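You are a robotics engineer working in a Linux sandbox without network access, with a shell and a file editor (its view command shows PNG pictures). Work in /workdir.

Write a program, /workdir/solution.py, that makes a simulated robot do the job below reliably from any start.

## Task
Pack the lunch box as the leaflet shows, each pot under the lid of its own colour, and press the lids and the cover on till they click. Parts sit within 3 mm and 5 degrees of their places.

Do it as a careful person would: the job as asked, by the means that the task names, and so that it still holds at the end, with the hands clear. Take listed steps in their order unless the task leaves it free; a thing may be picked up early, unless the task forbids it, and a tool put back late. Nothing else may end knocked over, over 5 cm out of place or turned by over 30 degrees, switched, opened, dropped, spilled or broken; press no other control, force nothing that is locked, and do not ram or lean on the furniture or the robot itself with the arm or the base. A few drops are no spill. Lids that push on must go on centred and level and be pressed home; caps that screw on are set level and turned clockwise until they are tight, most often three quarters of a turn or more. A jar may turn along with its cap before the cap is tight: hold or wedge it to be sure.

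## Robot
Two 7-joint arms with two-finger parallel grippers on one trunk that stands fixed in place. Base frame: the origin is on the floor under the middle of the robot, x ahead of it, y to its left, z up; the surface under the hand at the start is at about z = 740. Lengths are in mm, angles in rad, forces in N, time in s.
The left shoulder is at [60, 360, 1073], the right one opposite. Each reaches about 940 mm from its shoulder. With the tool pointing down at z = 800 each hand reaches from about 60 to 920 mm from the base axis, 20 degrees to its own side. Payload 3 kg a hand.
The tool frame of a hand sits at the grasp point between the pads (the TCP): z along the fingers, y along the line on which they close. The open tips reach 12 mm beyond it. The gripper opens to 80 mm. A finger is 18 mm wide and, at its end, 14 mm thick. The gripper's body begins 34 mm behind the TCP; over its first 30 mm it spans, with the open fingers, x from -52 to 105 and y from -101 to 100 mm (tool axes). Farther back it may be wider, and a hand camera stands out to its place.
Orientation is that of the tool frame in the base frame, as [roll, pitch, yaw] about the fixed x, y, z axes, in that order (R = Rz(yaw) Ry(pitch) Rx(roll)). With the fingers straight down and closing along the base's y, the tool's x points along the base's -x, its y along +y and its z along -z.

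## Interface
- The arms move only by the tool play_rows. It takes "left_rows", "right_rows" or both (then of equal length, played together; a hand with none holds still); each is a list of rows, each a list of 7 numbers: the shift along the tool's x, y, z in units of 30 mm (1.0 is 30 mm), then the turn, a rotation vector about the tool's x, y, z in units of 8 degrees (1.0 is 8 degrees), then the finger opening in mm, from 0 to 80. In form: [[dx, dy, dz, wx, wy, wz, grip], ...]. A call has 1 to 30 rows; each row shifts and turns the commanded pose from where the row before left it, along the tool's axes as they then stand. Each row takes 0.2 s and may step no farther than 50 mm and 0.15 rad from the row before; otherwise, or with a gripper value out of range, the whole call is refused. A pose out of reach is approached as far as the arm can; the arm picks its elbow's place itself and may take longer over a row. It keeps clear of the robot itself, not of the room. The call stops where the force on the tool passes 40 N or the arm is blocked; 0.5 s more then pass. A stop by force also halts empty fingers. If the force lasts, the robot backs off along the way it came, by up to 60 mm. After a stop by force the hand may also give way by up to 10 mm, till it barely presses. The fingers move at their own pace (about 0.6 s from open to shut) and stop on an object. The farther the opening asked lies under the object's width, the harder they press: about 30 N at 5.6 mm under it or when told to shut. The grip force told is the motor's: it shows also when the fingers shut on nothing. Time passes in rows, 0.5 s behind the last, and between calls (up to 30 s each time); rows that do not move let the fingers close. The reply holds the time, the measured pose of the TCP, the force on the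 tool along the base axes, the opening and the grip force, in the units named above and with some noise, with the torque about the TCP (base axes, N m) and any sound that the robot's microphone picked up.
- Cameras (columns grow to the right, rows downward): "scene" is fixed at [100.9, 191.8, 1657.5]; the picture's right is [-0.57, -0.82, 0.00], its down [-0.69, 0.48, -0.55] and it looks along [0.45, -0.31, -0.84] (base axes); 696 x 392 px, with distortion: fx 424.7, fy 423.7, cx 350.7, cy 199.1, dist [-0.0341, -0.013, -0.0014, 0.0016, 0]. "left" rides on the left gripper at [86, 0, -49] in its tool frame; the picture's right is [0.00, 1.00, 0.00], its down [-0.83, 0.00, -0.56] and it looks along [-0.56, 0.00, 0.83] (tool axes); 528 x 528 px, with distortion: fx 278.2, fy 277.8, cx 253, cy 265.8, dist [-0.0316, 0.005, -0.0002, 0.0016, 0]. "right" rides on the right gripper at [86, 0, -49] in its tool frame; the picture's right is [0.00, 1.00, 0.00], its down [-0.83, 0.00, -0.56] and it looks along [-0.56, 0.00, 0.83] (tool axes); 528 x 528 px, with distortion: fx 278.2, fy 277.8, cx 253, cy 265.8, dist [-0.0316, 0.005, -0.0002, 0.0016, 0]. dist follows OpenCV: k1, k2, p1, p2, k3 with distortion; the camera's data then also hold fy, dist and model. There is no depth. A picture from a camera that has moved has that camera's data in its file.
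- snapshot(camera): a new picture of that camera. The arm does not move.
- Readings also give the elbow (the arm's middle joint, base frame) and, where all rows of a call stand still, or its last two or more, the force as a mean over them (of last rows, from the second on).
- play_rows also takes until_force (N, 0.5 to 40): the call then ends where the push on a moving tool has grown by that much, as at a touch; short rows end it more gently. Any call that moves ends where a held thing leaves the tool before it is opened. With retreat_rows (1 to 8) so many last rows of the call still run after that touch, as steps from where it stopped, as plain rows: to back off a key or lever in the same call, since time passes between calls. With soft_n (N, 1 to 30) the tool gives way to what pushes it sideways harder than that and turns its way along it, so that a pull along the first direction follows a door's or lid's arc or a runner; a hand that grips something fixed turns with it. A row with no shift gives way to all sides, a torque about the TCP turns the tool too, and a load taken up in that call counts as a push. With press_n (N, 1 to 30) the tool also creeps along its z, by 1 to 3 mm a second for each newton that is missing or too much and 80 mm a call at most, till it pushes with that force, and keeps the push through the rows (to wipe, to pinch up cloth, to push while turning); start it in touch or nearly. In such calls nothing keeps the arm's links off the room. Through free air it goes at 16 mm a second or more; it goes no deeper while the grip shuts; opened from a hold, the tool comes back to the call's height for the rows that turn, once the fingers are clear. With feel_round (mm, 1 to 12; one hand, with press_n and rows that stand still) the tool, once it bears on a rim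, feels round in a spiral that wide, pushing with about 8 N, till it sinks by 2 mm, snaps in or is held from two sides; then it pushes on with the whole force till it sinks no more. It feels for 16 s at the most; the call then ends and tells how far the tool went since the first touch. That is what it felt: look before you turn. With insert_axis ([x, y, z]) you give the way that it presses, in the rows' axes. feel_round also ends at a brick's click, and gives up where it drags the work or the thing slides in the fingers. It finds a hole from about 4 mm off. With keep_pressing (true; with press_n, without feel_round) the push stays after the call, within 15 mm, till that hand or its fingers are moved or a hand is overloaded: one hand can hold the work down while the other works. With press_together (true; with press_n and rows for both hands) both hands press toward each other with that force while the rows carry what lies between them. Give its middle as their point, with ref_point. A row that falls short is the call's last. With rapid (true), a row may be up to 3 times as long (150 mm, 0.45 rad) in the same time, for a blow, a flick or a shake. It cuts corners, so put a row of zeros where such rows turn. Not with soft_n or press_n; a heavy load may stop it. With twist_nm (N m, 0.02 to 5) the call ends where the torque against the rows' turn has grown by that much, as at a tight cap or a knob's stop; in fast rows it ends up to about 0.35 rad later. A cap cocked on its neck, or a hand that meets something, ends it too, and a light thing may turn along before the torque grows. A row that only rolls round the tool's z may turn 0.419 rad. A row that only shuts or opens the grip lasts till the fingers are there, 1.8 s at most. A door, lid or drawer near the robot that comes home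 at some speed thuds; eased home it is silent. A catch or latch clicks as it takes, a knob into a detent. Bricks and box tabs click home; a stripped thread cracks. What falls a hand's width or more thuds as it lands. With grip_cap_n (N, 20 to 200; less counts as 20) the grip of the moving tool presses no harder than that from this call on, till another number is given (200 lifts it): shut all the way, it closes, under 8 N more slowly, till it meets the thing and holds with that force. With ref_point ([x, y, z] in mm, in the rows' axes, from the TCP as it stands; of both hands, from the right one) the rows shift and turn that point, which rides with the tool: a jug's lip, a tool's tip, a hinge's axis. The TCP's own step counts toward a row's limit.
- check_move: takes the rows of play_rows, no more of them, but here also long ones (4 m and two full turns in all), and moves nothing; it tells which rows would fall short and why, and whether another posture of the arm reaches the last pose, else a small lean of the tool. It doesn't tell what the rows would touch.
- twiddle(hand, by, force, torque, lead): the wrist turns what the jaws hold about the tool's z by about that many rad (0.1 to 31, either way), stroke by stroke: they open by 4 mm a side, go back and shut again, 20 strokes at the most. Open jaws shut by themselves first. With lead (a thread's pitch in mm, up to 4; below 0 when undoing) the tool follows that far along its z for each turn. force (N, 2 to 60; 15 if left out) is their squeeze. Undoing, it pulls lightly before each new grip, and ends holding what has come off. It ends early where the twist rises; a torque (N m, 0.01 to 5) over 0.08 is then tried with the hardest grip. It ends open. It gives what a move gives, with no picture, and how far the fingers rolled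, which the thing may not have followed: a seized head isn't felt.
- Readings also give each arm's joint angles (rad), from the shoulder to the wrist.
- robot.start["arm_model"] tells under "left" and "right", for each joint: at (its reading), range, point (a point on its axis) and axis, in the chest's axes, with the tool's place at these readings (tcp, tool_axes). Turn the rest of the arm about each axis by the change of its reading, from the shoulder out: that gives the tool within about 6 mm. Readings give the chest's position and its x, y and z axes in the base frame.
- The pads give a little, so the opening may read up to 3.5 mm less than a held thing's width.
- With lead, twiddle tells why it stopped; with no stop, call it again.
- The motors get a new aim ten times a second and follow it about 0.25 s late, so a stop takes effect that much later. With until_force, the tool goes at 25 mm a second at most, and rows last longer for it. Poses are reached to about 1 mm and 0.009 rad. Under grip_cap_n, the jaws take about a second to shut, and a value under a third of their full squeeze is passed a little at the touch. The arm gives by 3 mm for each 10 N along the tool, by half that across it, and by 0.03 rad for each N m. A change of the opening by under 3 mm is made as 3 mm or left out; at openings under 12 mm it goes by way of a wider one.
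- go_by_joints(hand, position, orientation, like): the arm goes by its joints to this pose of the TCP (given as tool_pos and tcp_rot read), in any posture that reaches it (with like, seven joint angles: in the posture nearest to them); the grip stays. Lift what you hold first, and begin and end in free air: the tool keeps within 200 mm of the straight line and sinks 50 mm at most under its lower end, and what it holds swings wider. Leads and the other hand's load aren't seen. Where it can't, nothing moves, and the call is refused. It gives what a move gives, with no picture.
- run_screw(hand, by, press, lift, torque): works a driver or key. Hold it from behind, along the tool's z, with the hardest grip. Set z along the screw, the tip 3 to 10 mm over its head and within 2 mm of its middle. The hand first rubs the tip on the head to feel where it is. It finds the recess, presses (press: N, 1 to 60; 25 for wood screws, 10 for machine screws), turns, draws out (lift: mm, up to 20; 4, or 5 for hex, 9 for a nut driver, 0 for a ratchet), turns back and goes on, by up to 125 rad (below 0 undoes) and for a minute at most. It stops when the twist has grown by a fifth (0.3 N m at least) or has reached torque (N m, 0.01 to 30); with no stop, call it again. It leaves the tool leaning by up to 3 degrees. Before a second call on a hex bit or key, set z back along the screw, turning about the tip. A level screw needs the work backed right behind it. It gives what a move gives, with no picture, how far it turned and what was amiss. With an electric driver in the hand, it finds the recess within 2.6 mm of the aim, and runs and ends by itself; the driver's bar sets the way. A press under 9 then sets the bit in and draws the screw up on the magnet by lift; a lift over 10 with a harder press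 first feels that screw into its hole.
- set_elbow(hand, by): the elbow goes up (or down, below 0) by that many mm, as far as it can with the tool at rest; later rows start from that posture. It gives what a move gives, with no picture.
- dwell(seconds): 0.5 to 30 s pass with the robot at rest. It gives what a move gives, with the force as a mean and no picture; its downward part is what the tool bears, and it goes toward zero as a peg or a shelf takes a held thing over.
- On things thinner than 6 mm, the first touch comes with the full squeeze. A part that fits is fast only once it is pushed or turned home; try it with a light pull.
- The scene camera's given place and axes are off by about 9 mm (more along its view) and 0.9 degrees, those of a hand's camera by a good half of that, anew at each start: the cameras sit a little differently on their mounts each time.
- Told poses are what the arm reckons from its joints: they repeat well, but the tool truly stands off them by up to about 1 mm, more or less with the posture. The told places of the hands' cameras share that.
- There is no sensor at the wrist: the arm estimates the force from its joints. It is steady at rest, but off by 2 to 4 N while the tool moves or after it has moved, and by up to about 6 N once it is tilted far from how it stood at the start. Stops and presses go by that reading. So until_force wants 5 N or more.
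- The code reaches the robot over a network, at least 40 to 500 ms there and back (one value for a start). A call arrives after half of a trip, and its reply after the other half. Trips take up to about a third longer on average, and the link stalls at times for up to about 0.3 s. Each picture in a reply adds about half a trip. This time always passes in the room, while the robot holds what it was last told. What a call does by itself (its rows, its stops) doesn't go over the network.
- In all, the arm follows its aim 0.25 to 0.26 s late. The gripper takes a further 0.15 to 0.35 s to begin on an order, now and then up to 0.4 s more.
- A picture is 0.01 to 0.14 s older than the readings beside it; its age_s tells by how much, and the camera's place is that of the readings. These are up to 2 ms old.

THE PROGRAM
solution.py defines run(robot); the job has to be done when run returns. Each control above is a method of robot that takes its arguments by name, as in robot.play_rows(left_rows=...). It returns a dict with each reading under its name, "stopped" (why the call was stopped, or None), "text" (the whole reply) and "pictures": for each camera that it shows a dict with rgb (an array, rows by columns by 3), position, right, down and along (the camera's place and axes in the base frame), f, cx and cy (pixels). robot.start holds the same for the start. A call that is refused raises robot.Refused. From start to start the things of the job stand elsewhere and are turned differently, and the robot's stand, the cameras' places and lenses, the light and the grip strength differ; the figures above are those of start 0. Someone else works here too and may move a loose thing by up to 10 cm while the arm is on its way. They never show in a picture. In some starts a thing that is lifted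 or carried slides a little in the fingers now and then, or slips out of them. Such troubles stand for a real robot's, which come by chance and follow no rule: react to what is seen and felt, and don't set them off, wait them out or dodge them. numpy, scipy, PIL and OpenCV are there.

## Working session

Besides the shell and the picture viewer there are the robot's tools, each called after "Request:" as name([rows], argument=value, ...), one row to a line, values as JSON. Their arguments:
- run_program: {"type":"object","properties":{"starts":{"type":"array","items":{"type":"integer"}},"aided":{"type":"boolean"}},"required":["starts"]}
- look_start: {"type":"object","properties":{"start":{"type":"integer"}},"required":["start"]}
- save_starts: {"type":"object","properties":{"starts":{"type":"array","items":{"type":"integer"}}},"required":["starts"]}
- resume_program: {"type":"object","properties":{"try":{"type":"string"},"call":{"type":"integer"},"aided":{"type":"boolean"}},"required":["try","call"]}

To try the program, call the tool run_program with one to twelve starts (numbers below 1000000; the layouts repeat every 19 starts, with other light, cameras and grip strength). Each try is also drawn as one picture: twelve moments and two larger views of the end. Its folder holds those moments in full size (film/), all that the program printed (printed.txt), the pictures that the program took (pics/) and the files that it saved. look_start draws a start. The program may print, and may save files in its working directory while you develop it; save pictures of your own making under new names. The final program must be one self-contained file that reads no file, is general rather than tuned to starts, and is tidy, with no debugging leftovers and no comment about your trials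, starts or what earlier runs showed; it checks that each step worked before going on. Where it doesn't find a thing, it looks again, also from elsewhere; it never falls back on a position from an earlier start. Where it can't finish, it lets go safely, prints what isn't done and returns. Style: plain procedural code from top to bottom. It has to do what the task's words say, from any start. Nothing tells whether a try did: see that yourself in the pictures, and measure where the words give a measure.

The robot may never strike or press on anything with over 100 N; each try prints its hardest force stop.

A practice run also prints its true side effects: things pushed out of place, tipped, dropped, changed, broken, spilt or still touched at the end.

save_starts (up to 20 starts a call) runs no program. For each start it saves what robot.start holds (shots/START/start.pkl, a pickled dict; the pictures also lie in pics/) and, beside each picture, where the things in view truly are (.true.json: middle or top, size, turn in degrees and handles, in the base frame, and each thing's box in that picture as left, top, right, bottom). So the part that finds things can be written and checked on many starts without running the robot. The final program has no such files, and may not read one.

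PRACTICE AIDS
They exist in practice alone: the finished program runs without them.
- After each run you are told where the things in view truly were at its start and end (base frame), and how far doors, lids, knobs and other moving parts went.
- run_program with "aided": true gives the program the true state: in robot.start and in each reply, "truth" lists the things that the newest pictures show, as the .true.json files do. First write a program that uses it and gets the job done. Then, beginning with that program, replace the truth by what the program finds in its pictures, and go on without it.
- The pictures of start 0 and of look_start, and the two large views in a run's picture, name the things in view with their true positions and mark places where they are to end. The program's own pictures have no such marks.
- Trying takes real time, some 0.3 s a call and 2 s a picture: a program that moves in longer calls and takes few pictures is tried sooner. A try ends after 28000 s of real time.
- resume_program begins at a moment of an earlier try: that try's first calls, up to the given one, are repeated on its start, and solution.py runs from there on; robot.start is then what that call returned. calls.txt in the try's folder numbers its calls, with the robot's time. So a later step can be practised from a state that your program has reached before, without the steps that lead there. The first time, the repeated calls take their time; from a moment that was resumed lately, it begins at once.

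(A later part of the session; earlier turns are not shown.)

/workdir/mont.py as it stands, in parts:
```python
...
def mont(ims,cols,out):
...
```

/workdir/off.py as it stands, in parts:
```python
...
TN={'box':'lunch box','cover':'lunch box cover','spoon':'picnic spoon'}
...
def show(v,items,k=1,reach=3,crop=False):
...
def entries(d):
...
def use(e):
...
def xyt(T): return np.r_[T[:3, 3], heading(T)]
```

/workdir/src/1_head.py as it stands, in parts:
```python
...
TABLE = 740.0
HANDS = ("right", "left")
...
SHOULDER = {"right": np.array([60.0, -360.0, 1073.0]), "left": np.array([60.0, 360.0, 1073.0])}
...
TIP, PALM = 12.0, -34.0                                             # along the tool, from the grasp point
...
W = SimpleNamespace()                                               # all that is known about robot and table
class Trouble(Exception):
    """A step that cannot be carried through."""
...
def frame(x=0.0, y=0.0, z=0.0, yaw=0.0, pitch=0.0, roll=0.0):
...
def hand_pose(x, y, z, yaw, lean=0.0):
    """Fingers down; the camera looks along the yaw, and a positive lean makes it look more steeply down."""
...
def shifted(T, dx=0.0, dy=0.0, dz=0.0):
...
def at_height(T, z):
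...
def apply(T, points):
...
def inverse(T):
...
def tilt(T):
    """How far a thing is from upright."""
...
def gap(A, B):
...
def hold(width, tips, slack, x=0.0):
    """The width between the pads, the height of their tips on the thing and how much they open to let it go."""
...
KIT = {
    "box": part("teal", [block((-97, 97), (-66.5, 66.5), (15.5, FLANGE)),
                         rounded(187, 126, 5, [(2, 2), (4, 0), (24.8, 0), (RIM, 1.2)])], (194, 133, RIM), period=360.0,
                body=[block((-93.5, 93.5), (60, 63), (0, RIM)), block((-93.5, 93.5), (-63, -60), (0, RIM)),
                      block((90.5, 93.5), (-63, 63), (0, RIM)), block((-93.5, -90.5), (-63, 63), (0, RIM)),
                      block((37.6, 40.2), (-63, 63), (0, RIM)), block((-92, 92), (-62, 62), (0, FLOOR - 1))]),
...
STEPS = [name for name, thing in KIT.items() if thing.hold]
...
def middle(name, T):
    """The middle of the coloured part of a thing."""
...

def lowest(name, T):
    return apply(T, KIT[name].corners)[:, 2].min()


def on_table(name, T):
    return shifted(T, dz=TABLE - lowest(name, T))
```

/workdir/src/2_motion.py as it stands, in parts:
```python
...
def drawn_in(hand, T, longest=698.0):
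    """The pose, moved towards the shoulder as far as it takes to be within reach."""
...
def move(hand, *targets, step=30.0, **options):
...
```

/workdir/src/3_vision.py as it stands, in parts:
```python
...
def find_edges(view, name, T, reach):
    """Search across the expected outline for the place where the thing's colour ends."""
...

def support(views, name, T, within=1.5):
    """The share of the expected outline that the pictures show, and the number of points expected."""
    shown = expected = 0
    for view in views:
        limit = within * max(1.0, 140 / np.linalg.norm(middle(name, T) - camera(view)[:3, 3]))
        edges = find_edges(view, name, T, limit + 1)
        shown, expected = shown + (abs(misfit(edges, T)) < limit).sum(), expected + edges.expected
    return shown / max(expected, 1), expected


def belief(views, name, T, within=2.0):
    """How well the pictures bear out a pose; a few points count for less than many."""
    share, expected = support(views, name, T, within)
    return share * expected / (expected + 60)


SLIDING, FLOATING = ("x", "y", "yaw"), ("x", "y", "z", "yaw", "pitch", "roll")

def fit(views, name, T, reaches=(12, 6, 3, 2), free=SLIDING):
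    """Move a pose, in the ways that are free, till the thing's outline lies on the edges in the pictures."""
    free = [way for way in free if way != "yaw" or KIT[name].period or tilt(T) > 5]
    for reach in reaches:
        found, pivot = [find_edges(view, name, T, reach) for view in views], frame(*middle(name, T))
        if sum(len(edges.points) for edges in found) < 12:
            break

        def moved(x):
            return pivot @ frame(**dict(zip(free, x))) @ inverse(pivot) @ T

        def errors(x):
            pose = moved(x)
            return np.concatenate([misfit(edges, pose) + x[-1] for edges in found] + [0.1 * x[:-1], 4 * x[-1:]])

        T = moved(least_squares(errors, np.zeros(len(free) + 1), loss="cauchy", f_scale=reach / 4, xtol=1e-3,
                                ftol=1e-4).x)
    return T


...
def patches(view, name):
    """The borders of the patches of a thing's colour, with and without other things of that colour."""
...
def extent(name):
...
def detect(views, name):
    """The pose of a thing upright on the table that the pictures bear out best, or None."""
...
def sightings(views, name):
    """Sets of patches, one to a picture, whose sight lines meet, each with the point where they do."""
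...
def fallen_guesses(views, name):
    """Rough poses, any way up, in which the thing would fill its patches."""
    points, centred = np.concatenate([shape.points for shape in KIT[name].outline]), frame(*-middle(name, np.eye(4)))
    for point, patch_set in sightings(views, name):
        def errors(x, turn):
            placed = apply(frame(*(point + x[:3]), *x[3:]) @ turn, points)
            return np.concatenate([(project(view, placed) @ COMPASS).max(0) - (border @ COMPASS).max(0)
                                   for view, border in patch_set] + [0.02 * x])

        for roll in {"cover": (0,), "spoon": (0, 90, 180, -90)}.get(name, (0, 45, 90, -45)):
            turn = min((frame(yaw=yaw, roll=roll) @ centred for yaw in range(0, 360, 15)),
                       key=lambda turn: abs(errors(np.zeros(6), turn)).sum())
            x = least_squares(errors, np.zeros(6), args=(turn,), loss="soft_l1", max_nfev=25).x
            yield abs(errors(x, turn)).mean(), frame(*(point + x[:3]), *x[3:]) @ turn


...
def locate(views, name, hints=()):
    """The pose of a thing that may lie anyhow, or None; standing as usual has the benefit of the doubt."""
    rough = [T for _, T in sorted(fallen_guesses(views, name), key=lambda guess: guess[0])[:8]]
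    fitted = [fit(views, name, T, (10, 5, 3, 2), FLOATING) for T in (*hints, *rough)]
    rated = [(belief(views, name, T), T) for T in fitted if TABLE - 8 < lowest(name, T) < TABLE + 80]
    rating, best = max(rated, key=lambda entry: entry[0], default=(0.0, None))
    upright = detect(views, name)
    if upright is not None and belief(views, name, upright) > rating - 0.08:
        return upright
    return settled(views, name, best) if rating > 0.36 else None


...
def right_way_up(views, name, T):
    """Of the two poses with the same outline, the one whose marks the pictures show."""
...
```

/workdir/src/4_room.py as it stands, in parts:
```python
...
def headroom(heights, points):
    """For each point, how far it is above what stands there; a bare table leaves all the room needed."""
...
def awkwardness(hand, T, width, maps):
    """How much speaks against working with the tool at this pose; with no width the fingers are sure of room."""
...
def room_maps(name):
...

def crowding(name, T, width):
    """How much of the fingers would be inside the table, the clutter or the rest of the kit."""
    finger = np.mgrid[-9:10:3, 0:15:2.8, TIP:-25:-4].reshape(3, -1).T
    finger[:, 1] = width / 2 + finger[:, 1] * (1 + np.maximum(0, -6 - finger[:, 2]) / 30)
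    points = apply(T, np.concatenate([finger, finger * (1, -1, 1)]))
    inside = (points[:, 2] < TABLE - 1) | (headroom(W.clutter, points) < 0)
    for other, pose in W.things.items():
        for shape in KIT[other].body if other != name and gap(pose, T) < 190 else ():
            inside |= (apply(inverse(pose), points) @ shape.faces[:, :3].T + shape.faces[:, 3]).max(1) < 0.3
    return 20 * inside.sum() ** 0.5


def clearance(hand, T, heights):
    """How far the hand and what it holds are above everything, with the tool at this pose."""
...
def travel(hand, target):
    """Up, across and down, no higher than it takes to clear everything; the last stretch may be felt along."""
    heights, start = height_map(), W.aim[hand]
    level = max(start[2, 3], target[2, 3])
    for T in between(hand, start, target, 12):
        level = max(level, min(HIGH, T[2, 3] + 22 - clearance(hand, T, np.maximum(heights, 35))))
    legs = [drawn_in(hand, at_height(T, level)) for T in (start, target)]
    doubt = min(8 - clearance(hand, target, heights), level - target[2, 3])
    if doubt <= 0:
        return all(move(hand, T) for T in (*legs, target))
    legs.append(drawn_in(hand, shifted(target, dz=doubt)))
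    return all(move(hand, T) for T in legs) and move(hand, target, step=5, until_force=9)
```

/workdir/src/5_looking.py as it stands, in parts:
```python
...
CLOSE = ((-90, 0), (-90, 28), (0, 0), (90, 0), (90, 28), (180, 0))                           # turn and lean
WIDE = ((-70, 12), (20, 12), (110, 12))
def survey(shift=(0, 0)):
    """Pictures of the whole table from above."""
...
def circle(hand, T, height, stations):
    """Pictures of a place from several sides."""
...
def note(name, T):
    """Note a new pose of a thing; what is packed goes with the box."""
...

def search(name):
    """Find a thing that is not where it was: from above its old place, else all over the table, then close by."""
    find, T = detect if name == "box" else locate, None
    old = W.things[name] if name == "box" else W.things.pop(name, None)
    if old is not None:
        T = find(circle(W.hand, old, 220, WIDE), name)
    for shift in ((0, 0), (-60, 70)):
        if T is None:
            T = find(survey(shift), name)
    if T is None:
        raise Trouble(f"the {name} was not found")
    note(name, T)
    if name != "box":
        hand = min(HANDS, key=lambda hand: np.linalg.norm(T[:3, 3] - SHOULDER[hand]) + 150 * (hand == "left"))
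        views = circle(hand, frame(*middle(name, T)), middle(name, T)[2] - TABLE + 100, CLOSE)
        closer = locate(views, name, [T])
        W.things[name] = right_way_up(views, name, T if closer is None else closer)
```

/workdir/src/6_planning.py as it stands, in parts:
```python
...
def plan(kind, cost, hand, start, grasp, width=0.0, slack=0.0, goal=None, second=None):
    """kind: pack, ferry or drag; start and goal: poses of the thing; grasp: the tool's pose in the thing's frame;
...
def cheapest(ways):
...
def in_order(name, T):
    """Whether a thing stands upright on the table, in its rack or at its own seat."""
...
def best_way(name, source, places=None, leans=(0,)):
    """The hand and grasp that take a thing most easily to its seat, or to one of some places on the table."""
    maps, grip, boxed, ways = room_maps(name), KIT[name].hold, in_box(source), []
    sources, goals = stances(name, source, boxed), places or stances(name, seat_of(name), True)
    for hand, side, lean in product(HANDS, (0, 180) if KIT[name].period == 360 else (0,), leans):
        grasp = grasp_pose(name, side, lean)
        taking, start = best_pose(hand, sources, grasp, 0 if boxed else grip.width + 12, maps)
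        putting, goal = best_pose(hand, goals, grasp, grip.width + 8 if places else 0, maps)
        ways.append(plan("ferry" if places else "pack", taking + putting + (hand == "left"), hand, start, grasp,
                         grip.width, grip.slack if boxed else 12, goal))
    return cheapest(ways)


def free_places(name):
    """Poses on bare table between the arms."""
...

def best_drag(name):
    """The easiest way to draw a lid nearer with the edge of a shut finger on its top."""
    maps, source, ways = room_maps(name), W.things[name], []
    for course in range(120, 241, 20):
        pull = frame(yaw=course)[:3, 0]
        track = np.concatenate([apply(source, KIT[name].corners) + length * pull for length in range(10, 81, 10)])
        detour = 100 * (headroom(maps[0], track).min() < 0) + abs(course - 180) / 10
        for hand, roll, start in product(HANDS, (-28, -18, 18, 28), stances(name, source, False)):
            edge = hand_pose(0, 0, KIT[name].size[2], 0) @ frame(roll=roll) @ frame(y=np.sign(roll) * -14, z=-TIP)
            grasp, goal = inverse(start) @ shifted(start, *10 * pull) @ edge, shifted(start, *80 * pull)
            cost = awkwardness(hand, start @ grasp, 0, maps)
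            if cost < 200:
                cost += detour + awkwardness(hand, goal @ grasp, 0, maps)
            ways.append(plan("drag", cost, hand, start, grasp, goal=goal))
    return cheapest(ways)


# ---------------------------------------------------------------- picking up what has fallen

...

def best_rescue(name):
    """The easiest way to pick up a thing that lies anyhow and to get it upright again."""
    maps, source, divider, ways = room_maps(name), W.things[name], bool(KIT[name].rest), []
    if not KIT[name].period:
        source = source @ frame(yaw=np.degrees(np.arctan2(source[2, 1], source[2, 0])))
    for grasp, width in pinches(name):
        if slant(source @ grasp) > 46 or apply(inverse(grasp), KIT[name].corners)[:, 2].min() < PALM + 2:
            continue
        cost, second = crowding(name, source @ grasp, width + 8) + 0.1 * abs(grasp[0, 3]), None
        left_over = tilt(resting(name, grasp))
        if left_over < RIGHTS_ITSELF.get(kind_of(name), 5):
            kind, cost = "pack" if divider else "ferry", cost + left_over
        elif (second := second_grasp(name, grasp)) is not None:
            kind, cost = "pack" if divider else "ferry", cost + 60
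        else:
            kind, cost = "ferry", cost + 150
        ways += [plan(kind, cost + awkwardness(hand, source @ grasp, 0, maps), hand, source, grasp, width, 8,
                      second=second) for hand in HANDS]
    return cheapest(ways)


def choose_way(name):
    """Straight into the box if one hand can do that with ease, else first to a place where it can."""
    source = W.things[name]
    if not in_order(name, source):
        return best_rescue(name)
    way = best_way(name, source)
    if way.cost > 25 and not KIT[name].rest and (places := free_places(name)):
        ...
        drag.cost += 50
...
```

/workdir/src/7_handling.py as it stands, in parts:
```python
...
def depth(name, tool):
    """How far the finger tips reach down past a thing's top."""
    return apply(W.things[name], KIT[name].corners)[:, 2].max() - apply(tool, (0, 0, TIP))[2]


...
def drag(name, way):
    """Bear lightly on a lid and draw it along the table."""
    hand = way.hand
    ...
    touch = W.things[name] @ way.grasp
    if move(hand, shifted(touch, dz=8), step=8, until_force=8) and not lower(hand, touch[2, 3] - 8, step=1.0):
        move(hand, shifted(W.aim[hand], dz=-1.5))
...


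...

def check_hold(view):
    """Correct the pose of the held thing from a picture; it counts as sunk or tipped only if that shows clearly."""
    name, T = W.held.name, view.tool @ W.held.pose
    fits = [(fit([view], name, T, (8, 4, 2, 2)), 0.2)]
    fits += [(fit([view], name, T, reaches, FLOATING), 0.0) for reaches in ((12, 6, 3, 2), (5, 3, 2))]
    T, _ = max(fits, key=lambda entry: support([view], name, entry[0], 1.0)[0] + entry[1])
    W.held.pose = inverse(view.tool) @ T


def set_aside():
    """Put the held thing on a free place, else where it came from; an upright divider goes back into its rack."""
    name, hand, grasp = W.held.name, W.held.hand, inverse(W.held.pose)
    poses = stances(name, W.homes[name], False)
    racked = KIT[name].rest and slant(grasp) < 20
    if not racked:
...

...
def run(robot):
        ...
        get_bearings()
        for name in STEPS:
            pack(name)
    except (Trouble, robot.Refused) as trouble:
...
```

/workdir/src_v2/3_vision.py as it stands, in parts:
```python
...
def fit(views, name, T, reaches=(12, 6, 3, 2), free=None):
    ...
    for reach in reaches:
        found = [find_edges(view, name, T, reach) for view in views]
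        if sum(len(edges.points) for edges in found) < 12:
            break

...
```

```bash
cd /workdir && grep -n "PIC" runs/021_start42/dev.txt | sed -n 44,48p; cat > t31.py <<'EOF'
from off import *
ims=[]
L=entries('runs/021_start41'); v=use(L[31]); n='white divider'; T=W.things[n]
ims+= [show(v,[(n,T)],1), show(L[27]['view'],[(n,T)],1)]
L=entries('runs/021_start46'); v=use(L[31]); T=W.things[n]
ims+= [show(L[23]['view'],[(n,T)],1), show(L[27]['view'],[(n,T)],1)]
L=entries('runs/021_start42'); n='orange divider'
for i in (45,48):
    v=use(L[i]); ims.append(show(v,[(n,v.tool@W.held.pose)],1))
mont(ims,3,'view/a.png')
EOF
python3 t31.py; grep -A14 "PIC 31 " runs/021_start41/dev.txt | cut -c1-200
```

```text
227:  [212] PIC 43 search>search>circle
235:  [218] PIC 44 take>approach>approach
246:  [228] PIC 45 deliver>insert>sight_seat
261:  [240] PIC 46 deliver>insert>sight_seat
275:  [251] PIC 47 deliver>insert>sight_seat
  [128] PIC 31 take>approach>approach
SPOT white divider True 0.99/136 change [ 3.5 -0.   0.1  0. ] err [ 4.2 -0.7  0. ] tilt 90/90
  [129] take>line_up>move r n=3 pos [ 461.7 -238.7  769.9] F [ 0.2 -0.6  0. ] w 39.7 0.1
  [130] deliver>take>line_up r n=4 pos [ 461.8 -239.   765.2] F [ 0.  -0.8  0.6] w 39.7 0.0 stopped in row 3 (right hand): the force on the tool changed by as much as was asked; the commanded pose now
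  [131] deliver>take>set_grip r n=3 pos [ 461.8 -239.   765.3] F [ 0.  -0.8  0.5] w 39.7 0.1
  [132] deliver>take>move r n=5 pos [ 462.6 -238.1  782.7] F [-0.5 -1.  -0.6] w 39.7 0.0
  [133] circle>travel>move r n=7 pos [ 462.6 -238.4  955.4] F [ 2.1 -1.4  0. ] w 79.6 0.1
  [134] circle>travel>move r n=10 pos [ 526.4 -236.9  955.2] F [ 0.9 -0.2  0.3] w 79.6 0.0
  [135] circle>travel>move r n=2 pos [ 526.5 -236.9  955.2] F [ 1.1 -0.2  0.3] w 79.6 0.1
  [136] PIC 32 search>search>circle
  [137] circle>travel>move r n=2 pos [ 526.5 -236.9  955.2] F [ 1.1 -0.1  0.4] w 79.6 0.2
  [138] circle>travel>move r n=13 pos [ 530.2 -209.8  955.7] F [ 0.2 -0.1  0.2] w 79.6 0.0
  [139] circle>travel>move r n=2 pos [ 530.3 -209.9  955.7] F [0.2 0.1 0.1] w 79.6 0.1
  [140] PIC 33 search>search>circle
  [141] circle>travel>move r n=2 pos [ 530.3 -209.9  955.7] F [0.2 0.  0.1] w 79.6 0.0
```

View /workdir/view/a.png

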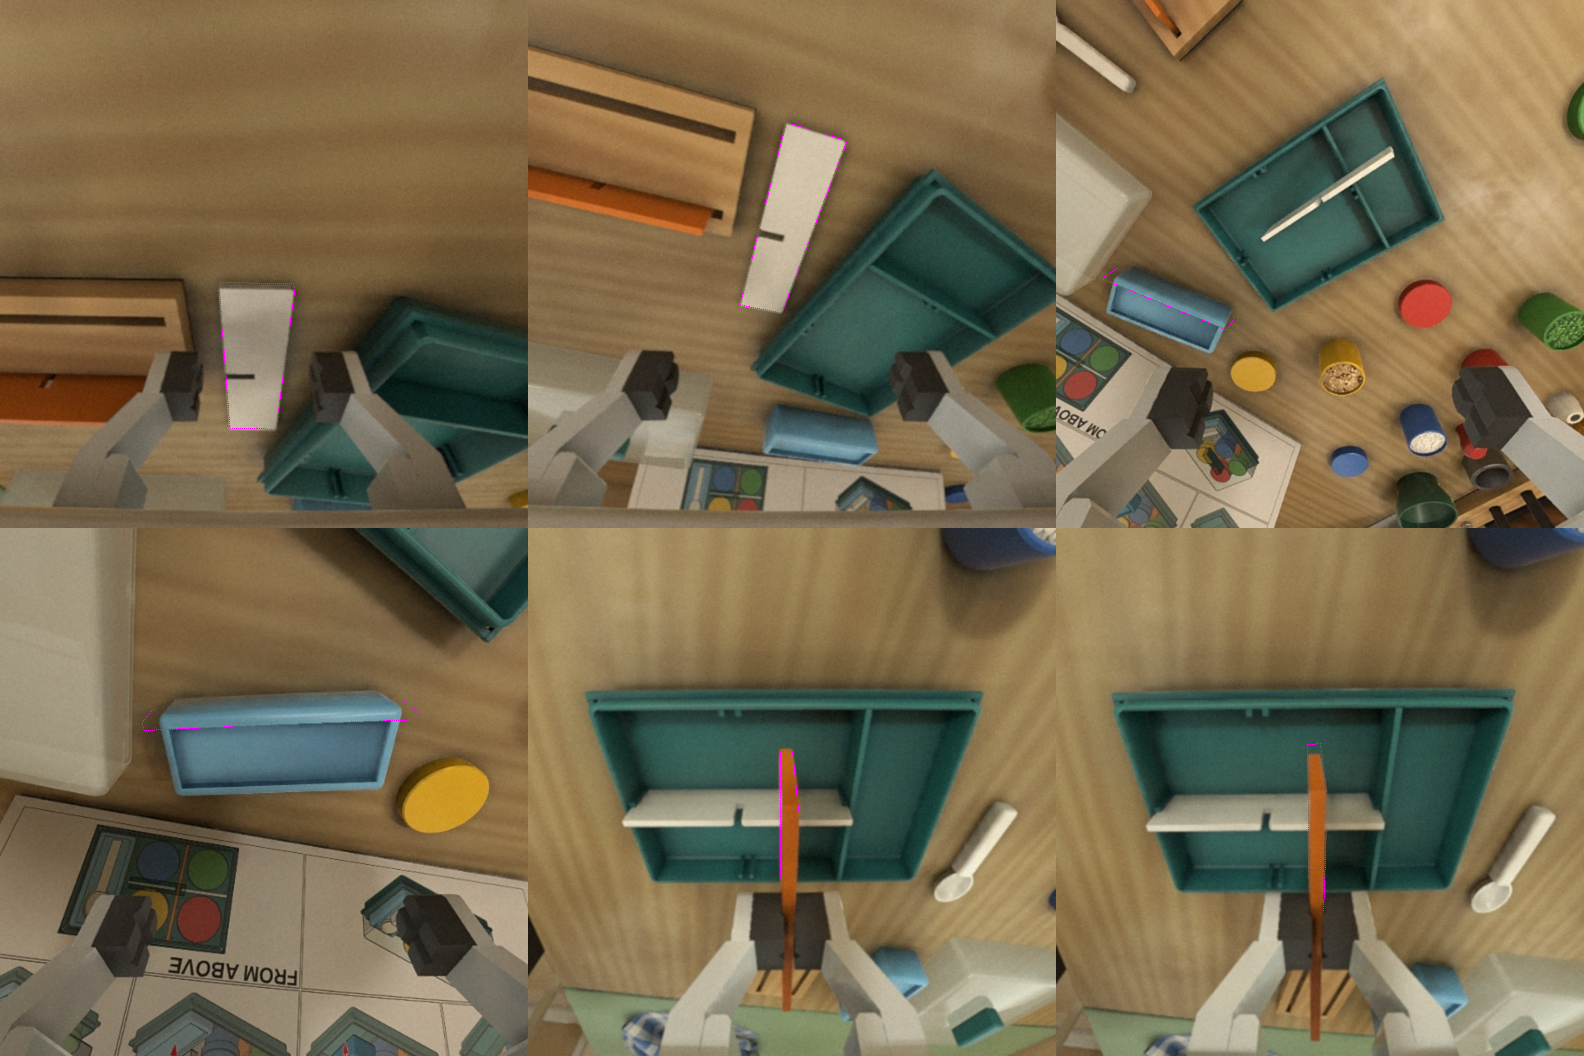

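```bash
cd /workdir && cat > t32.py <<'EOF'
from off import *
L=entries('runs/021_start46'); n='white divider'
use(L[50]); true=W.things[n]
for idx in ((22,23,24),(32,33,34)):
    use(L[idx[0]]); W.things.pop(n,None); views=[L[i]['view'] for i in idx]
    print('true belief',belief(views,n,true),[support([v],n,true,2) for v in views])
    U=detect(views,n); print('upright',None if U is None else (xyt(U),belief(views,n,U)))
    print([ (p.round(),len(s)) for p,s in sightings(views,n)])
    for c,T in sorted(fallen_guesses(views,n),key=lambda g:g[0])[:10]:
        F=fit(views,n,T,(10,5,3,2),FLOATING); print(round(c,1),middle(n,T),round(tilt(T)),middle(n,F),round(tilt(F)),round(belief(views,n,F),2))
views=[L[i]['view'] for i in (22,23,24)]
ims=[]
for v in views:
    im=show(v,[(n,true)],1)
    for b in patches(v,n): cv2.polylines(im,[b.astype(np.int32)],True,(0,255,0),1)
    ims.append(im)
mont(ims,3,'view/a.png')
EOF
python3 t32.py
```

```text
true belief 0.8380462724935732 [(np.float64(1.0), 108), (np.float64(0.9910714285714286), 112), (np.float64(0.981651376146789), 109)]
upright (array([ 770.33, -178.11,  744.  ,  106.79]), np.float64(0.5675675675675675))
[(array([ 545., -144.,  804.]), 3), (array([ 602., -359.,  740.]), 2), (array([ 773., -178.,  744.]), 2), (array([ 772., -201.,  740.]), 2)]
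1.3 [ 609.06 -374.79  721.66] 40 [ 612.02 -373.19  738.44] 35 0.36
1.3 [ 609.06 -374.8   721.65] 40 [ 609.76 -366.47  747.74] 37 0.3
1.3 [ 609.06 -374.8   721.65] 40 [ 609.76 -366.45  747.74] 37 0.3
1.5 [ 755.27 -178.03  764.12] 62 [ 775.01 -174.99  746.75] 38 0.29
1.5 [ 755.27 -178.03  764.12] 62 [ 775.13 -174.91  747.06] 37 0.32
1.6 [ 755.25 -178.01  764.14] 62 [ 774.18 -175.3   747.46] 39 0.31
1.6 [ 755.02 -178.13  764.39] 60 [ 773.78 -175.46  747.04] 33 0.28
1.7 [ 611.67 -375.08  721.51] 53 [ 607.19 -382.49  720.15] 35 0.3
8.2 [ 554.76 -145.87  780.33] 18 [ 554.6  -145.92  777.24] 15 0.84
8.3 [ 556.37 -144.99  789.39] 34 [ 554.64 -145.92  777.2 ] 15 0.84
true belief 0.6734104046242775 [(np.float64(0.9901960784313726), 102), (np.float64(0.825), 120), (np.float64(0.515625), 64)]
upright None
[(array([ 854., -253.,  796.]), 3), (array([ 751., -180.,  756.]), 3), (array([ 757., -174.,  744.]), 3), (array([ 754., -174.,  748.]), 3), (array([ 750., -182.,  764.]), 3), (array([ 608., -368.,  740.]), 2), (array([ 927., -177.,  836.]), 2), (array([857., -29., 784.]), 2), (array([ 723., -294.,  832.]), 2)]
2.1 [861.14 -15.75 774.24] 83 [869.13 -14.24 761.44] 91 0.1
2.1 [861.12 -15.77 774.28] 97 [868.11 -15.29 763.03] 89 0.09
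2.1 [861.12 -15.77 774.28] 97 [868.14 -15.52 763.26] 90 0.09
2.3 [860.43 -15.87 775.38] 87 [867.34 -17.34 763.13] 86 0.1
2.5 [ 751.16 -173.31  762.62] 79 [ 758.38 -174.62  735.29] 76 0.03
2.5 [ 751.16 -173.32  762.6 ] 78 [ 758.3  -174.65  735.15] 76 0.04
2.5 [ 751.16 -173.32  762.6 ] 78 [ 758.3  -174.65  735.15] 76 0.04
2.6 [ 751.16 -173.32  762.59] 78 [ 758.32 -174.62  735.31] 76 0.04
3.1 [ 754.91 -182.71  765.02] 94 [ 758.88 -176.7   747.7 ] 89 0.43
3.2 [ 751.06 -173.68  767.46] 91 [ 752.41 -169.13  746.23] 82 0.0
```

View /workdir/view/a.png

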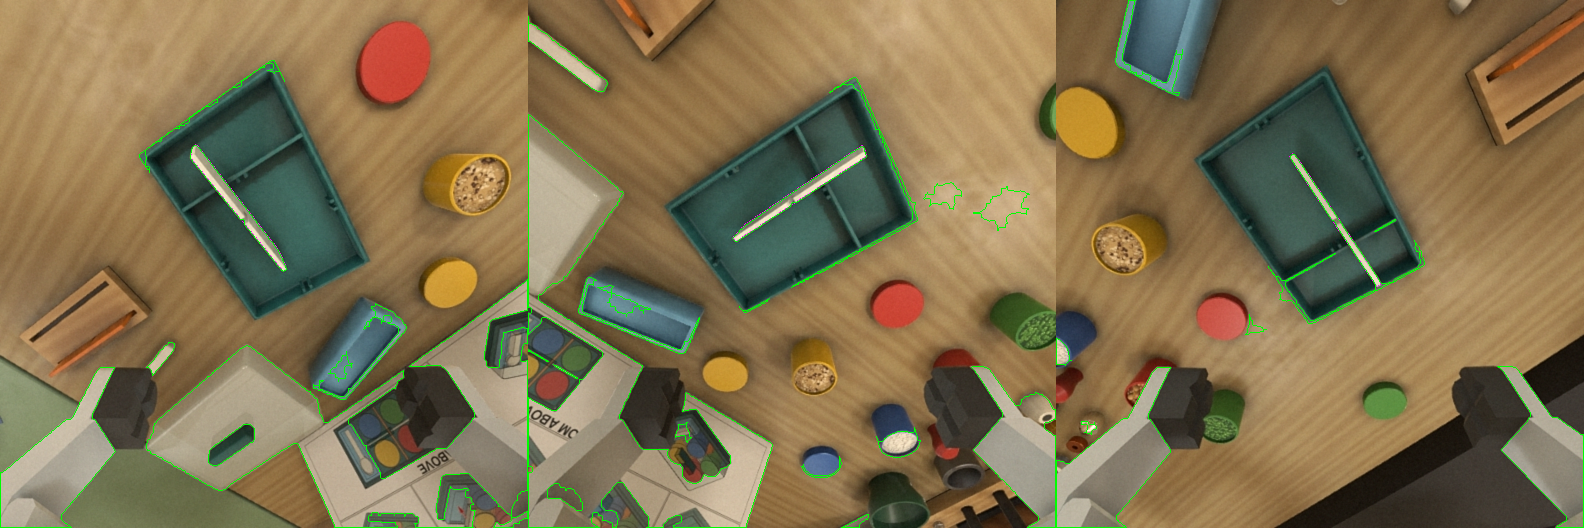

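```bash
cd /workdir && cp -r src src_v3 && python3 - <<'EOF'
def sub(path, a, b):
    s=open(path).read(); assert s.count(a)==1,(path,a,s.count(a)); open(path,'w').write(s.replace(a,b))
# --- solids
sub('src/1_head.py','def lowest(name, T):','''def within(name, T, points):
    """Which of some points lie inside a thing at a pose."""
    points = apply(inverse(T), points)
    return np.any([(points @ shape.faces[:, :3].T + shape.faces[:, 3]).max(1) < 0.3 for shape in KIT[name].body], 0)


@lru_cache(None)
def filling(name):
    """Points that fill a thing."""
    ends = zip(KIT[name].corners.min(0) + 1, KIT[name].corners.max(0) - 1)
    grid = np.array(list(product(*(np.linspace(low, high, int((high - low) / 6) + 2) for low, high in ends))))
    return grid[within(name, np.eye(4), grid)]


def lowest(name, T):''')
sub('src/1_head.py','''def on_table(name, T):''','''def highest(name, T):
    return apply(T, KIT[name].corners)[:, 2].max()


def on_table(name, T):''')
sub('src/4_room.py','''def crowding(name, T, width):
    """How much of the fingers would be inside the table, the clutter or the rest of the kit."""
    finger = np.mgrid[-9:10:3, 0:15:2.8, TIP:-25:-4].reshape(3, -1).T
    finger[:, 1] = width / 2 + finger[:, 1] * (1 + np.maximum(0, -6 - finger[:, 2]) / 30)
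    points = apply(T, np.concatenate([finger, finger * (1, -1, 1)]))
    inside = (points[:, 2] < TABLE - 1) | (headroom(W.clutter, points) < 0)
    for other, pose in W.things.items():
        for shape in KIT[other].body if other != name and gap(pose, T) < 190 else ():
            inside |= (apply(inverse(pose), points) @ shape.faces[:, :3].T + shape.faces[:, 3]).max(1) < 0.3
    return 20 * inside.sum() ** 0.5
''','''def taken_up(name, points):
    """How many of some points lie inside the table, the clutter or the kit, but for the named thing."""
    inside = (points[:, 2] < TABLE - 1) | (headroom(W.clutter, points) < 0)
    for other, T in W.things.items():
        if other != name and np.linalg.norm(points - T[:3, 3], axis=1).min() < np.linalg.norm(KIT[other].size):
            inside |= within(other, T, points)
    return inside.sum()


def crowding(name, T, width):
    """How much speaks against having the fingers at this pose, for what else is there."""
    finger = np.mgrid[-9:10:3, 0:15:2.8, TIP:-25:-4].reshape(3, -1).T
    finger[:, 1] = width / 2 + finger[:, 1] * (1 + np.maximum(0, -6 - finger[:, 2]) / 30)
    return 20 * taken_up(name, apply(T, np.concatenate([finger, finger * (1, -1, 1)]))) ** 0.5
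''')
sub('src/4_room.py','''    legs = [drawn_in(hand, at_height(T, level)) for T in (start, target)]
    doubt = min(8 - clearance(hand, target, heights), level - target[2, 3])
    if doubt <= 0:
        return all(move(hand, T) for T in (*legs, target))
    legs.append(drawn_in(hand, shifted(target, dz=doubt)))
    return all(move(hand, T) for T in legs) and move(hand, target, step=5, until_force=9)''','''    doubt = np.clip(8 - clearance(hand, target, heights), 0, level - target[2, 3])
    legs = [drawn_in(hand, at_height(T, level)) for T in (start, target)]
    legs.append(drawn_in(hand, shifted(target, dz=doubt)) if doubt else target)
    if not all(np.allclose(T, W.aim[hand], rtol=0, atol=1e-3) or move(hand, T) for T in legs):
        return False
    return not doubt or move(hand, target, step=5, until_force=9)''')
# --- vision
sub('src/3_vision.py','''def support(views, name, T, within=1.5):''','''def support(views, name, T, tolerance=1.5):''')
sub('src/3_vision.py','limit = within * max','limit = tolerance * max')
sub('src/3_vision.py','''def belief(views, name, T, within=2.0):
    """How well the pictures bear out a pose; a few points count for less than many."""
    share, expected = support(views, name, T, within)
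''','''def belief(views, name, T):
    """How well the pictures bear out a pose; a few points count for less than many, and an occupied place for none."""
    points = apply(T, filling(name))
    if any(within(other, pose, points).mean() > 0.4 for other, pose in W.things.items()
           if other != name and other not in W.packed):
        return 0.0
    share, expected = support(views, name, T, 2.0)
''')
sub('src/3_vision.py','''def fit(views, name, T, reaches=(12, 6, 3, 2), free=SLIDING):
    """Move a pose, in the ways that are free, till the thing's outline lies on the edges in the pictures."""
''','''def fit(views, name, T, reaches=(12, 6, 3, 2), free=SLIDING, about=None):
    """Move a pose, in the ways that are free, till the thing's outline lies on the edges in the pictures."""
''')
sub('src/3_vision.py','''        found, pivot = [find_edges(view, name, T, reach) for view in views], frame(*middle(name, T))
''','''        found = [find_edges(view, name, T, reach) for view in views]
        pivot = frame(*middle(name, T)) if about is None else about
''')
sub('src/3_vision.py','''        for roll in {"cover": (0,), "spoon": (0, 90, 180, -90)}.get(name, (0, 45, 90, -45)):
''','''        found = []
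        for roll in {"cover": (0,), "spoon": (0, 90, 180, -90)}.get(name, (0, 45, 90, -45)):
''')
sub('src/3_vision.py','''            yield abs(errors(x, turn)).mean(), frame(*(point + x[:3]), *x[3:]) @ turn
''','''            found.append((abs(errors(x, turn)).mean(), frame(*(point + x[:3]), *x[3:]) @ turn))
        least, kept = min(error for error, _ in found), []
        for error, T in found:
            if error < 2 * least + 1 and all(np.linalg.norm((T - old)[:3, 2]) > 0.2 for old in kept):
                kept.append(T)
        yield from kept
''')
sub('src/3_vision.py','''    rough = [T for _, T in sorted(fallen_guesses(views, name), key=lambda guess: guess[0])[:8]]
    fitted = [fit(views, name, T, (10, 5, 3, 2), FLOATING) for T in (*hints, *rough)]
''','''    fitted = [fit(views, name, T, (10, 5, 3, 2), FLOATING) for T in (*hints, *fallen_guesses(views, name))]
''')
# --- looking
sub('src/5_looking.py','''    for name in STEPS:
        T = detect''','''    for name in sorted(STEPS, key=lambda name: KIT[name].colour == "white"):   # glints on the others look white too
        T = detect''')
s=open('src/5_looking.py').read(); i=s.index('def search(name):')
open('src/5_looking.py','w').write(s[:i]+'''def inspect(name, T):
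    """The pose of a thing from close by and from all sides, or None if it is not there after all."""
    hand = min(HANDS, key=lambda hand: np.linalg.norm(T[:3, 3] - SHOULDER[hand]) + 150 * (hand == "left"))
    views = circle(hand, frame(*middle(name, T)), middle(name, T)[2] - TABLE + 100, CLOSE)
    T = locate(views, name, [T])
    return None if T is None else right_way_up(views, name, T)


def search(name):
    """Find a thing that is not where it was: from above its old place, else all over the table."""
    old = W.things[name] if name == "box" else W.things.pop(name, None)
    for shift in (None, (0, 0), (-60, 70))[old is None:]:
        views = circle(W.hand, old, 220, WIDE) if shift is None else survey(shift)
        T = detect(views, name) if name == "box" else locate(views, name)
        if T is not None and name != "box":
            T = inspect(name, T)
        if T is not None:
            note(name, T)
            return
    raise Trouble(f"the {name} was not found")
''')
# --- planning
s=open('src/6_planning.py').read(); i=s.index('def best_drag(name):'); j=s.index('# ---------------------------------------------------------------- picking up what has fallen'); k=s.index('def choose_way(name):')
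s=s[:i]+s[j:k]+'''# ---------------------------------------------------------------- choosing what to do next

def best_lift(name, source):
    """Straight into the box if one hand can do that with ease, else first to a place where it can."""
    if not in_order(name, source):
        return best_rescue(name, source)
    way = best_way(name, source)
    if way.cost > 25 and not KIT[name].rest and (places := free_places(name)):
        ferry = best_way(name, source, places, (0, 12, -12, 24, -24, 34, -31))
        ferry.cost += 15 + best_way(name, ferry.goal).cost
        way = cheapest([way, ferry])
    return way


def best_drag(name, source):
    """The easiest way to draw a thing along, with the shut fingers on its top, to where it is easier to lift."""
    maps, points, ends, ways = room_maps(name), apply(source, filling(name)), [], []
    lengthwise, wedged = np.degrees(np.arctan2(source[1, 0], source[0, 0])), taken_up(name, points)
    for course, length in product(range(0, 360, 30), (40, 80)):
        pull = frame(yaw=lengthwise + course)[:3, 0]
        if all(taken_up(name, points + along * pull) <= wedged for along in range(5, length + 1, 5)):
            cost = best_lift(name, shifted(source, *length * pull)).cost
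            ends.append((min(cost, 300 + length * pull[0]) + length / 20, length, pull))
    if not ends:
        return cheapest(ways)
    later, length, pull = min(ends, key=lambda end: end[0])
    x, y, _ = middle(name, source) + 8 * pull
    for hand, roll, yaw in product(HANDS, (0, -18, 18, -28, 28), range(0, 360, 15)):
        tool = hand_pose(x, y, highest(name, source), yaw) @ frame(roll=roll) @ frame(y=-14 * np.sign(roll), z=-TIP)
        cost = awkwardness(hand, tool, 0, maps)
        if cost < 200:
            cost += crowding(name, tool, 0) + awkwardness(hand, shifted(tool, *length * pull), 0, maps)
        ways.append(plan("drag", 20 + later + cost, hand, source, inverse(source) @ tool,
                         goal=shifted(source, *length * pull)))
    return cheapest(ways)


def choose_way(name):
    """A thing is lifted, unless it is hemmed in or too far off and lies flat enough to be drawn along."""
    source = W.things[name]
    way = best_lift(name, source)
    flat = abs(source[2, :3]).max() > 0.99 and highest(name, source) - lowest(name, source) < extent(name)[0] / 3
    if way.cost > 100 and flat and not (KIT[name].rest and abs(source[2, 2]) > 0.5):
        way = cheapest([way, best_drag(name, source)])
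    return way
'''
open('src/6_planning.py','w').write(s)
sub('src/6_planning.py','''def best_rescue(name):
    """The easiest way to pick up a thing that lies anyhow and to get it upright again."""
    maps, source, divider, ways = room_maps(name), W.things[name], bool(KIT[name].rest), []
''','''def best_rescue(name, source):
    """The easiest way to pick up a thing that lies anyhow and to get it upright again."""
    maps, divider, ways = room_maps(name), bool(KIT[name].rest), []
''')
sub('src/6_planning.py','+ 0.1 * abs(grasp[0, 3]), None','+ 0.3 * abs(grasp[0, 3]), None')
sub('src/6_planning.py','''        putting, goal =''','''        taking += 0 if boxed else crowding(name, start @ grasp, grip.width + 10)
        putting, goal =''')
# --- handling
sub('src/7_handling.py','''    return apply(W.things[name], KIT[name].corners)[:, 2].max() - apply(tool, (0, 0, TIP))[2]''','''    return highest(name, W.things[name]) - apply(tool, (0, 0, TIP))[2]''')
sub('src/7_handling.py','"""Bear lightly on a lid and draw it along the table."""','"""Bear lightly on a thing and draw it along."""')
sub('src/7_handling.py','touch[2, 3] - 8, step=1.0','touch[2, 3] - 16, step=1.0')
s=open('src/7_handling.py').read(); i=s.index('def check_hold(view):'); j=s.index('def set_aside():')
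open('src/7_handling.py','w').write(s[:i]+'''def check_hold(view):
    """Correct the pose of the held thing from a picture; it counts as sunk or tipped only if that shows clearly.

    A divider is seen edge on, which does not tell its height.
    """
    name, T, pads = W.held.name, view.tool @ W.held.pose, view.tool @ frame(z=6)
    loose, proof = (SLIDING + ("pitch",), 0.04) if KIT[name].rest else (FLOATING, 0.2)
    fits = [(fit([view], name, T, (8, 4, 2, 2), SLIDING, pads), proof)]
    fits += [(fit([view], name, T, reaches, loose, pads), 0) for reaches in ((24, 12, 6, 3, 2), (10, 5, 3, 2), (4, 2))]
    T, _ = max(fits, key=lambda entry: support([view], name, entry[0], 1.0)[0] + entry[1])
    W.held.pose = inverse(view.tool) @ T


'''+s[j:])
EOF
./mk.sh; awk 'length>120' src/*.py
cat > t33.py <<'EOF'
from off import *
def truth(e,n):
    t=[t for t in e['truth'] if t['name']==TN.get(n,n)]; return t[0] if t else None
for d in sys.argv[1:]:
    L=entries(d)
    for i,e in enumerate(L):
        v=use(e)
        if W.held and e['tag'].endswith(('sight_seat','insert')) and abs(e['width']-KIT[W.held.name].hold.width)<3:
            n=W.held.name; old=W.held.pose; check_hold(v); T=v.tool@W.held.pose; t=truth(e,n)
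            if n.endswith('divider') or tilt(T)>1.2 or abs((inverse(old)@W.held.pose)[2,3])>0.3:
                print(d[-7:],i,n,xyt(inverse(old)@W.held.pose).round(1),'%.2f'%support([v],n,T,1)[0],t and (apply(T,(0,0,KIT[n].size[2]/2))-t['centre']).round(1),'tilt %.1f'%tilt(T),t and t.get('tilt'))
EOF
python3 t33.py runs/021_start42 runs/021_start38 runs/020_start22 runs/020_start29 runs/020_start31 runs/020_start26 runs/020_start32
```

```text
start42 32 white divider [-3.2 -0.5 -0.   0.3] 0.96 [-0.9  0.2 -0.4] tilt 0.4 1
start42 45 orange divider [ 0.6 -0.3  0.   0.4] 0.37 [ 0.8 -0.2 -0.2] tilt 0.2 1
start42 46 orange divider [-4.3 -0.6  0.9  0.1] 0.99 [0.1 1.1 3.5] tilt 4.9 3
start42 47 orange divider [-4.6 -0.   1.2 -0.2] 0.99 [-0.   1.8  3.1] tilt 6.0 4
start42 48 orange divider [-5.7 -0.1  1.7 -0.1] 0.96 [0.6 1.5 3.9] tilt 8.3 5
start42 49 orange divider [-6.  -0.   1.6 -0.2] 0.97 [0.6 1.5 3.2] tilt 7.8 5
start42 50 orange divider [-6.1 -0.   1.7 -0.3] 0.99 [0.6 1.4 3.1] tilt 8.2 5
start42 51 orange divider [-5.7 -0.   1.8 -0.2] 0.99 [0.7 1.4 3.1] tilt 8.4 5
start42 52 orange divider [-6.  -0.   1.5 -0.3] 0.97 [0.5 1.4 3. ] tilt 7.5 5
start42 53 orange divider [-6.  -0.   1.6 -0.3] 0.99 [0.2 1.7 3.1] tilt 7.8 5
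start42 54 orange divider [-5.6 -0.   1.7 -0.2] 0.98 [0.6 1.9 2.9] tilt 8.0 5
start42 55 orange divider [-5.9 -0.1  1.7 -0.2] 0.99 [-0.1  1.9  3.2] tilt 8.3 6
start42 56 orange divider [-6.   0.   1.6 -0.4] 1.00 [0.7 1.8 3.4] tilt 8.2 6
start42 57 orange divider [-3.2 -0.1  0.4 -0. ] 1.00 [0.6 1.1 2.2] tilt 3.1 3
start38 32 white divider [-3.7 -0.1 -0.1  0.2] 0.88 [-0.5 -0.6 -0.4] tilt 0.6 1
start38 45 orange divider [-0.6 -0.1  0.   0.3] 1.00 [-0.2 -0.6  0.4] tilt 0.2 0
start22 22 white divider [-0.3  0.  -0.   0.1] 1.00 [ 0.2 -1.1  0.1] tilt 0.1 0
start22 23 white divider [-1.   0.1 -0.   0. ] 0.98 [-1.  -0.3  2.4] tilt 0.1 0
start22 24 white divider [ 0.  0. -0. -0.] 0.98 [-0.7 -0.1  2.1] tilt 0.1 0
start22 25 white divider [ 0. -0.  0. -0.] 0.98 [-0.4 -0.5  2.7] tilt 0.4 0
start29 22 white divider [-0.3 -0.  -0.  -0. ] 1.00 [1.7 0.1 0.4] tilt 0.2 0
start29 25 orange divider [ 1.  -0.1  0.   0.3] 1.00 [ 0.7 -0.   0.1] tilt 0.4 0
start29 41 red lid [ 0.2  0.  -0.2 -0. ] 0.98 [ 1.5 -0.  -0.3] tilt 1.9 2
start29 42 red lid [ 0.3 -0.  -0.3 -0. ] 0.99 [ 1.3 -0.1 -0.2] tilt 1.9 2
start29 43 red lid [ 0.1 -0.  -0.2 -0.1] 0.97 [ 1.3 -0.2 -0.2] tilt 3.5 4
start31 22 white divider [-0.1 -0.8  0.  -0.2] 0.47 [-0.4  0.3 -0.8] tilt 0.1 0
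start31 25 orange divider [-0.2  0.5 -0.   0.1] 1.00 [-0.5 -0.3  0.1] tilt 0.2 0
start31 57 blue lid [-0.1 -0.  -2.1 -0. ] 1.00 [-1.1 -0.8 -0. ] tilt 0.2 0
start26 22 white divider [-0.6 -0.2  0.   0.2] 1.00 [ 0.3  0.6 -0.1] tilt 0.2 0
start26 28 orange divider [ 1.9 -0.5 -0.  -0. ] 0.98 [-0.   0.3 -0.8] tilt 0.2 0
start26 51 yellow lid [-0.9 -0.   0.5 -0. ] 0.84 [-0.4  0.2  0.3] tilt 1.9 2
start32 22 white divider [-0.3 -0.6 -0.   0.1] 1.00 [ 0.8 -1.6  0.1] tilt 0.2 0
start32 25 orange divider [ 3.  -0.4  0.  -0.2] 0.99 [ 0.5 -0.2 -0.2] tilt 0.2 0
start32 46 red lid [-0.8  0.   0.5 -0. ] 0.85 [ 0.4 -0.6  0.3] tilt 0.8 0
start32 47 red lid [-0.9  0.   0.5  0. ] 0.87 [ 0.8 -1.3  0.2] tilt 0.7 0
```

```bash
cd /workdir && ls && wc -l src/*.py && cat mk.sh cfg.sh rep.sh && ls runs | tail -30
```

```text
__pycache__
ba.py
cfg.sh
col.py
dev_survey.py
dev_tail.py
e1.py
exp.sh
exp_head.py
geo.py
ik.py
lib0.py
m1.py
m2.py
m3.py
m4.py
m8.npy
mk.sh
ml.py
mont.py
off.py
pics
rep.sh
runs
sh.py
shots
solution.py
src
src_v1
src_v2
src_v3
start0
t1.py
t10.py
t11.py
t12.py
t13.py
t14.py
t15.py
t16.py
t17.py
t18.py
t19.py
t2.py
t20.py
t21.py
t22.py
t23.py
t24.py
t25.py
t26.py
t27.py
t28.py
t29.py
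t3.py
t30.py
t31.py
t32.py
t33.py
t4.py
t5.py
t6.py
t7.py
t8.py
t9.py
tr.py
view
  237 src/1_head.py
  141 src/2_motion.py
  436 src/3_vision.py
  139 src/4_room.py
   98 src/5_looking.py
  177 src/6_planning.py
  381 src/7_handling.py
 1609 total
#!/bin/sh
cd /workdir
for f in src/[0-9]_*.py; do cat $f; printf '\n\n'; done | python3 -c "
import sys,re
s=re.sub(r'\n{4,}','\n\n\n',sys.stdin.read()).rstrip()+'\n'; sys.stdout.write(s)" > solution.py
[ "$1" = final ] || cat ${1:-dev_tail.py} >> solution.py
python3 -m py_compile solution.py
#!/bin/sh
# ./cfg.sh "python lines"
cd /workdir; (cat dev_tail.py; echo "$1") > /tmp/tail.py; ./mk.sh /tmp/tail.py
#!/bin/sh
# compact report of a run
grep -vE '^  \[' $1/dev.txt | tr -s ' ' | sed 's/ err None//; s/change //; s/\[ /[/g; s/ \]/]/g; s/\. / /g; s/\.\]/]/g' | cut -c1-130
011_start8
012_start8
013_start8
014_start8
015_start8
016_start8
017_start8
018_start0
018_start1
018_start2
018_start3
019_start3
020_start20
020_start22
020_start23
020_start24
020_start26
020_start28
020_start29
020_start30
020_start31
020_start32
020_start33
020_start37
021_start38
021_start40
021_start41
021_start42
021_start44
021_start46
```

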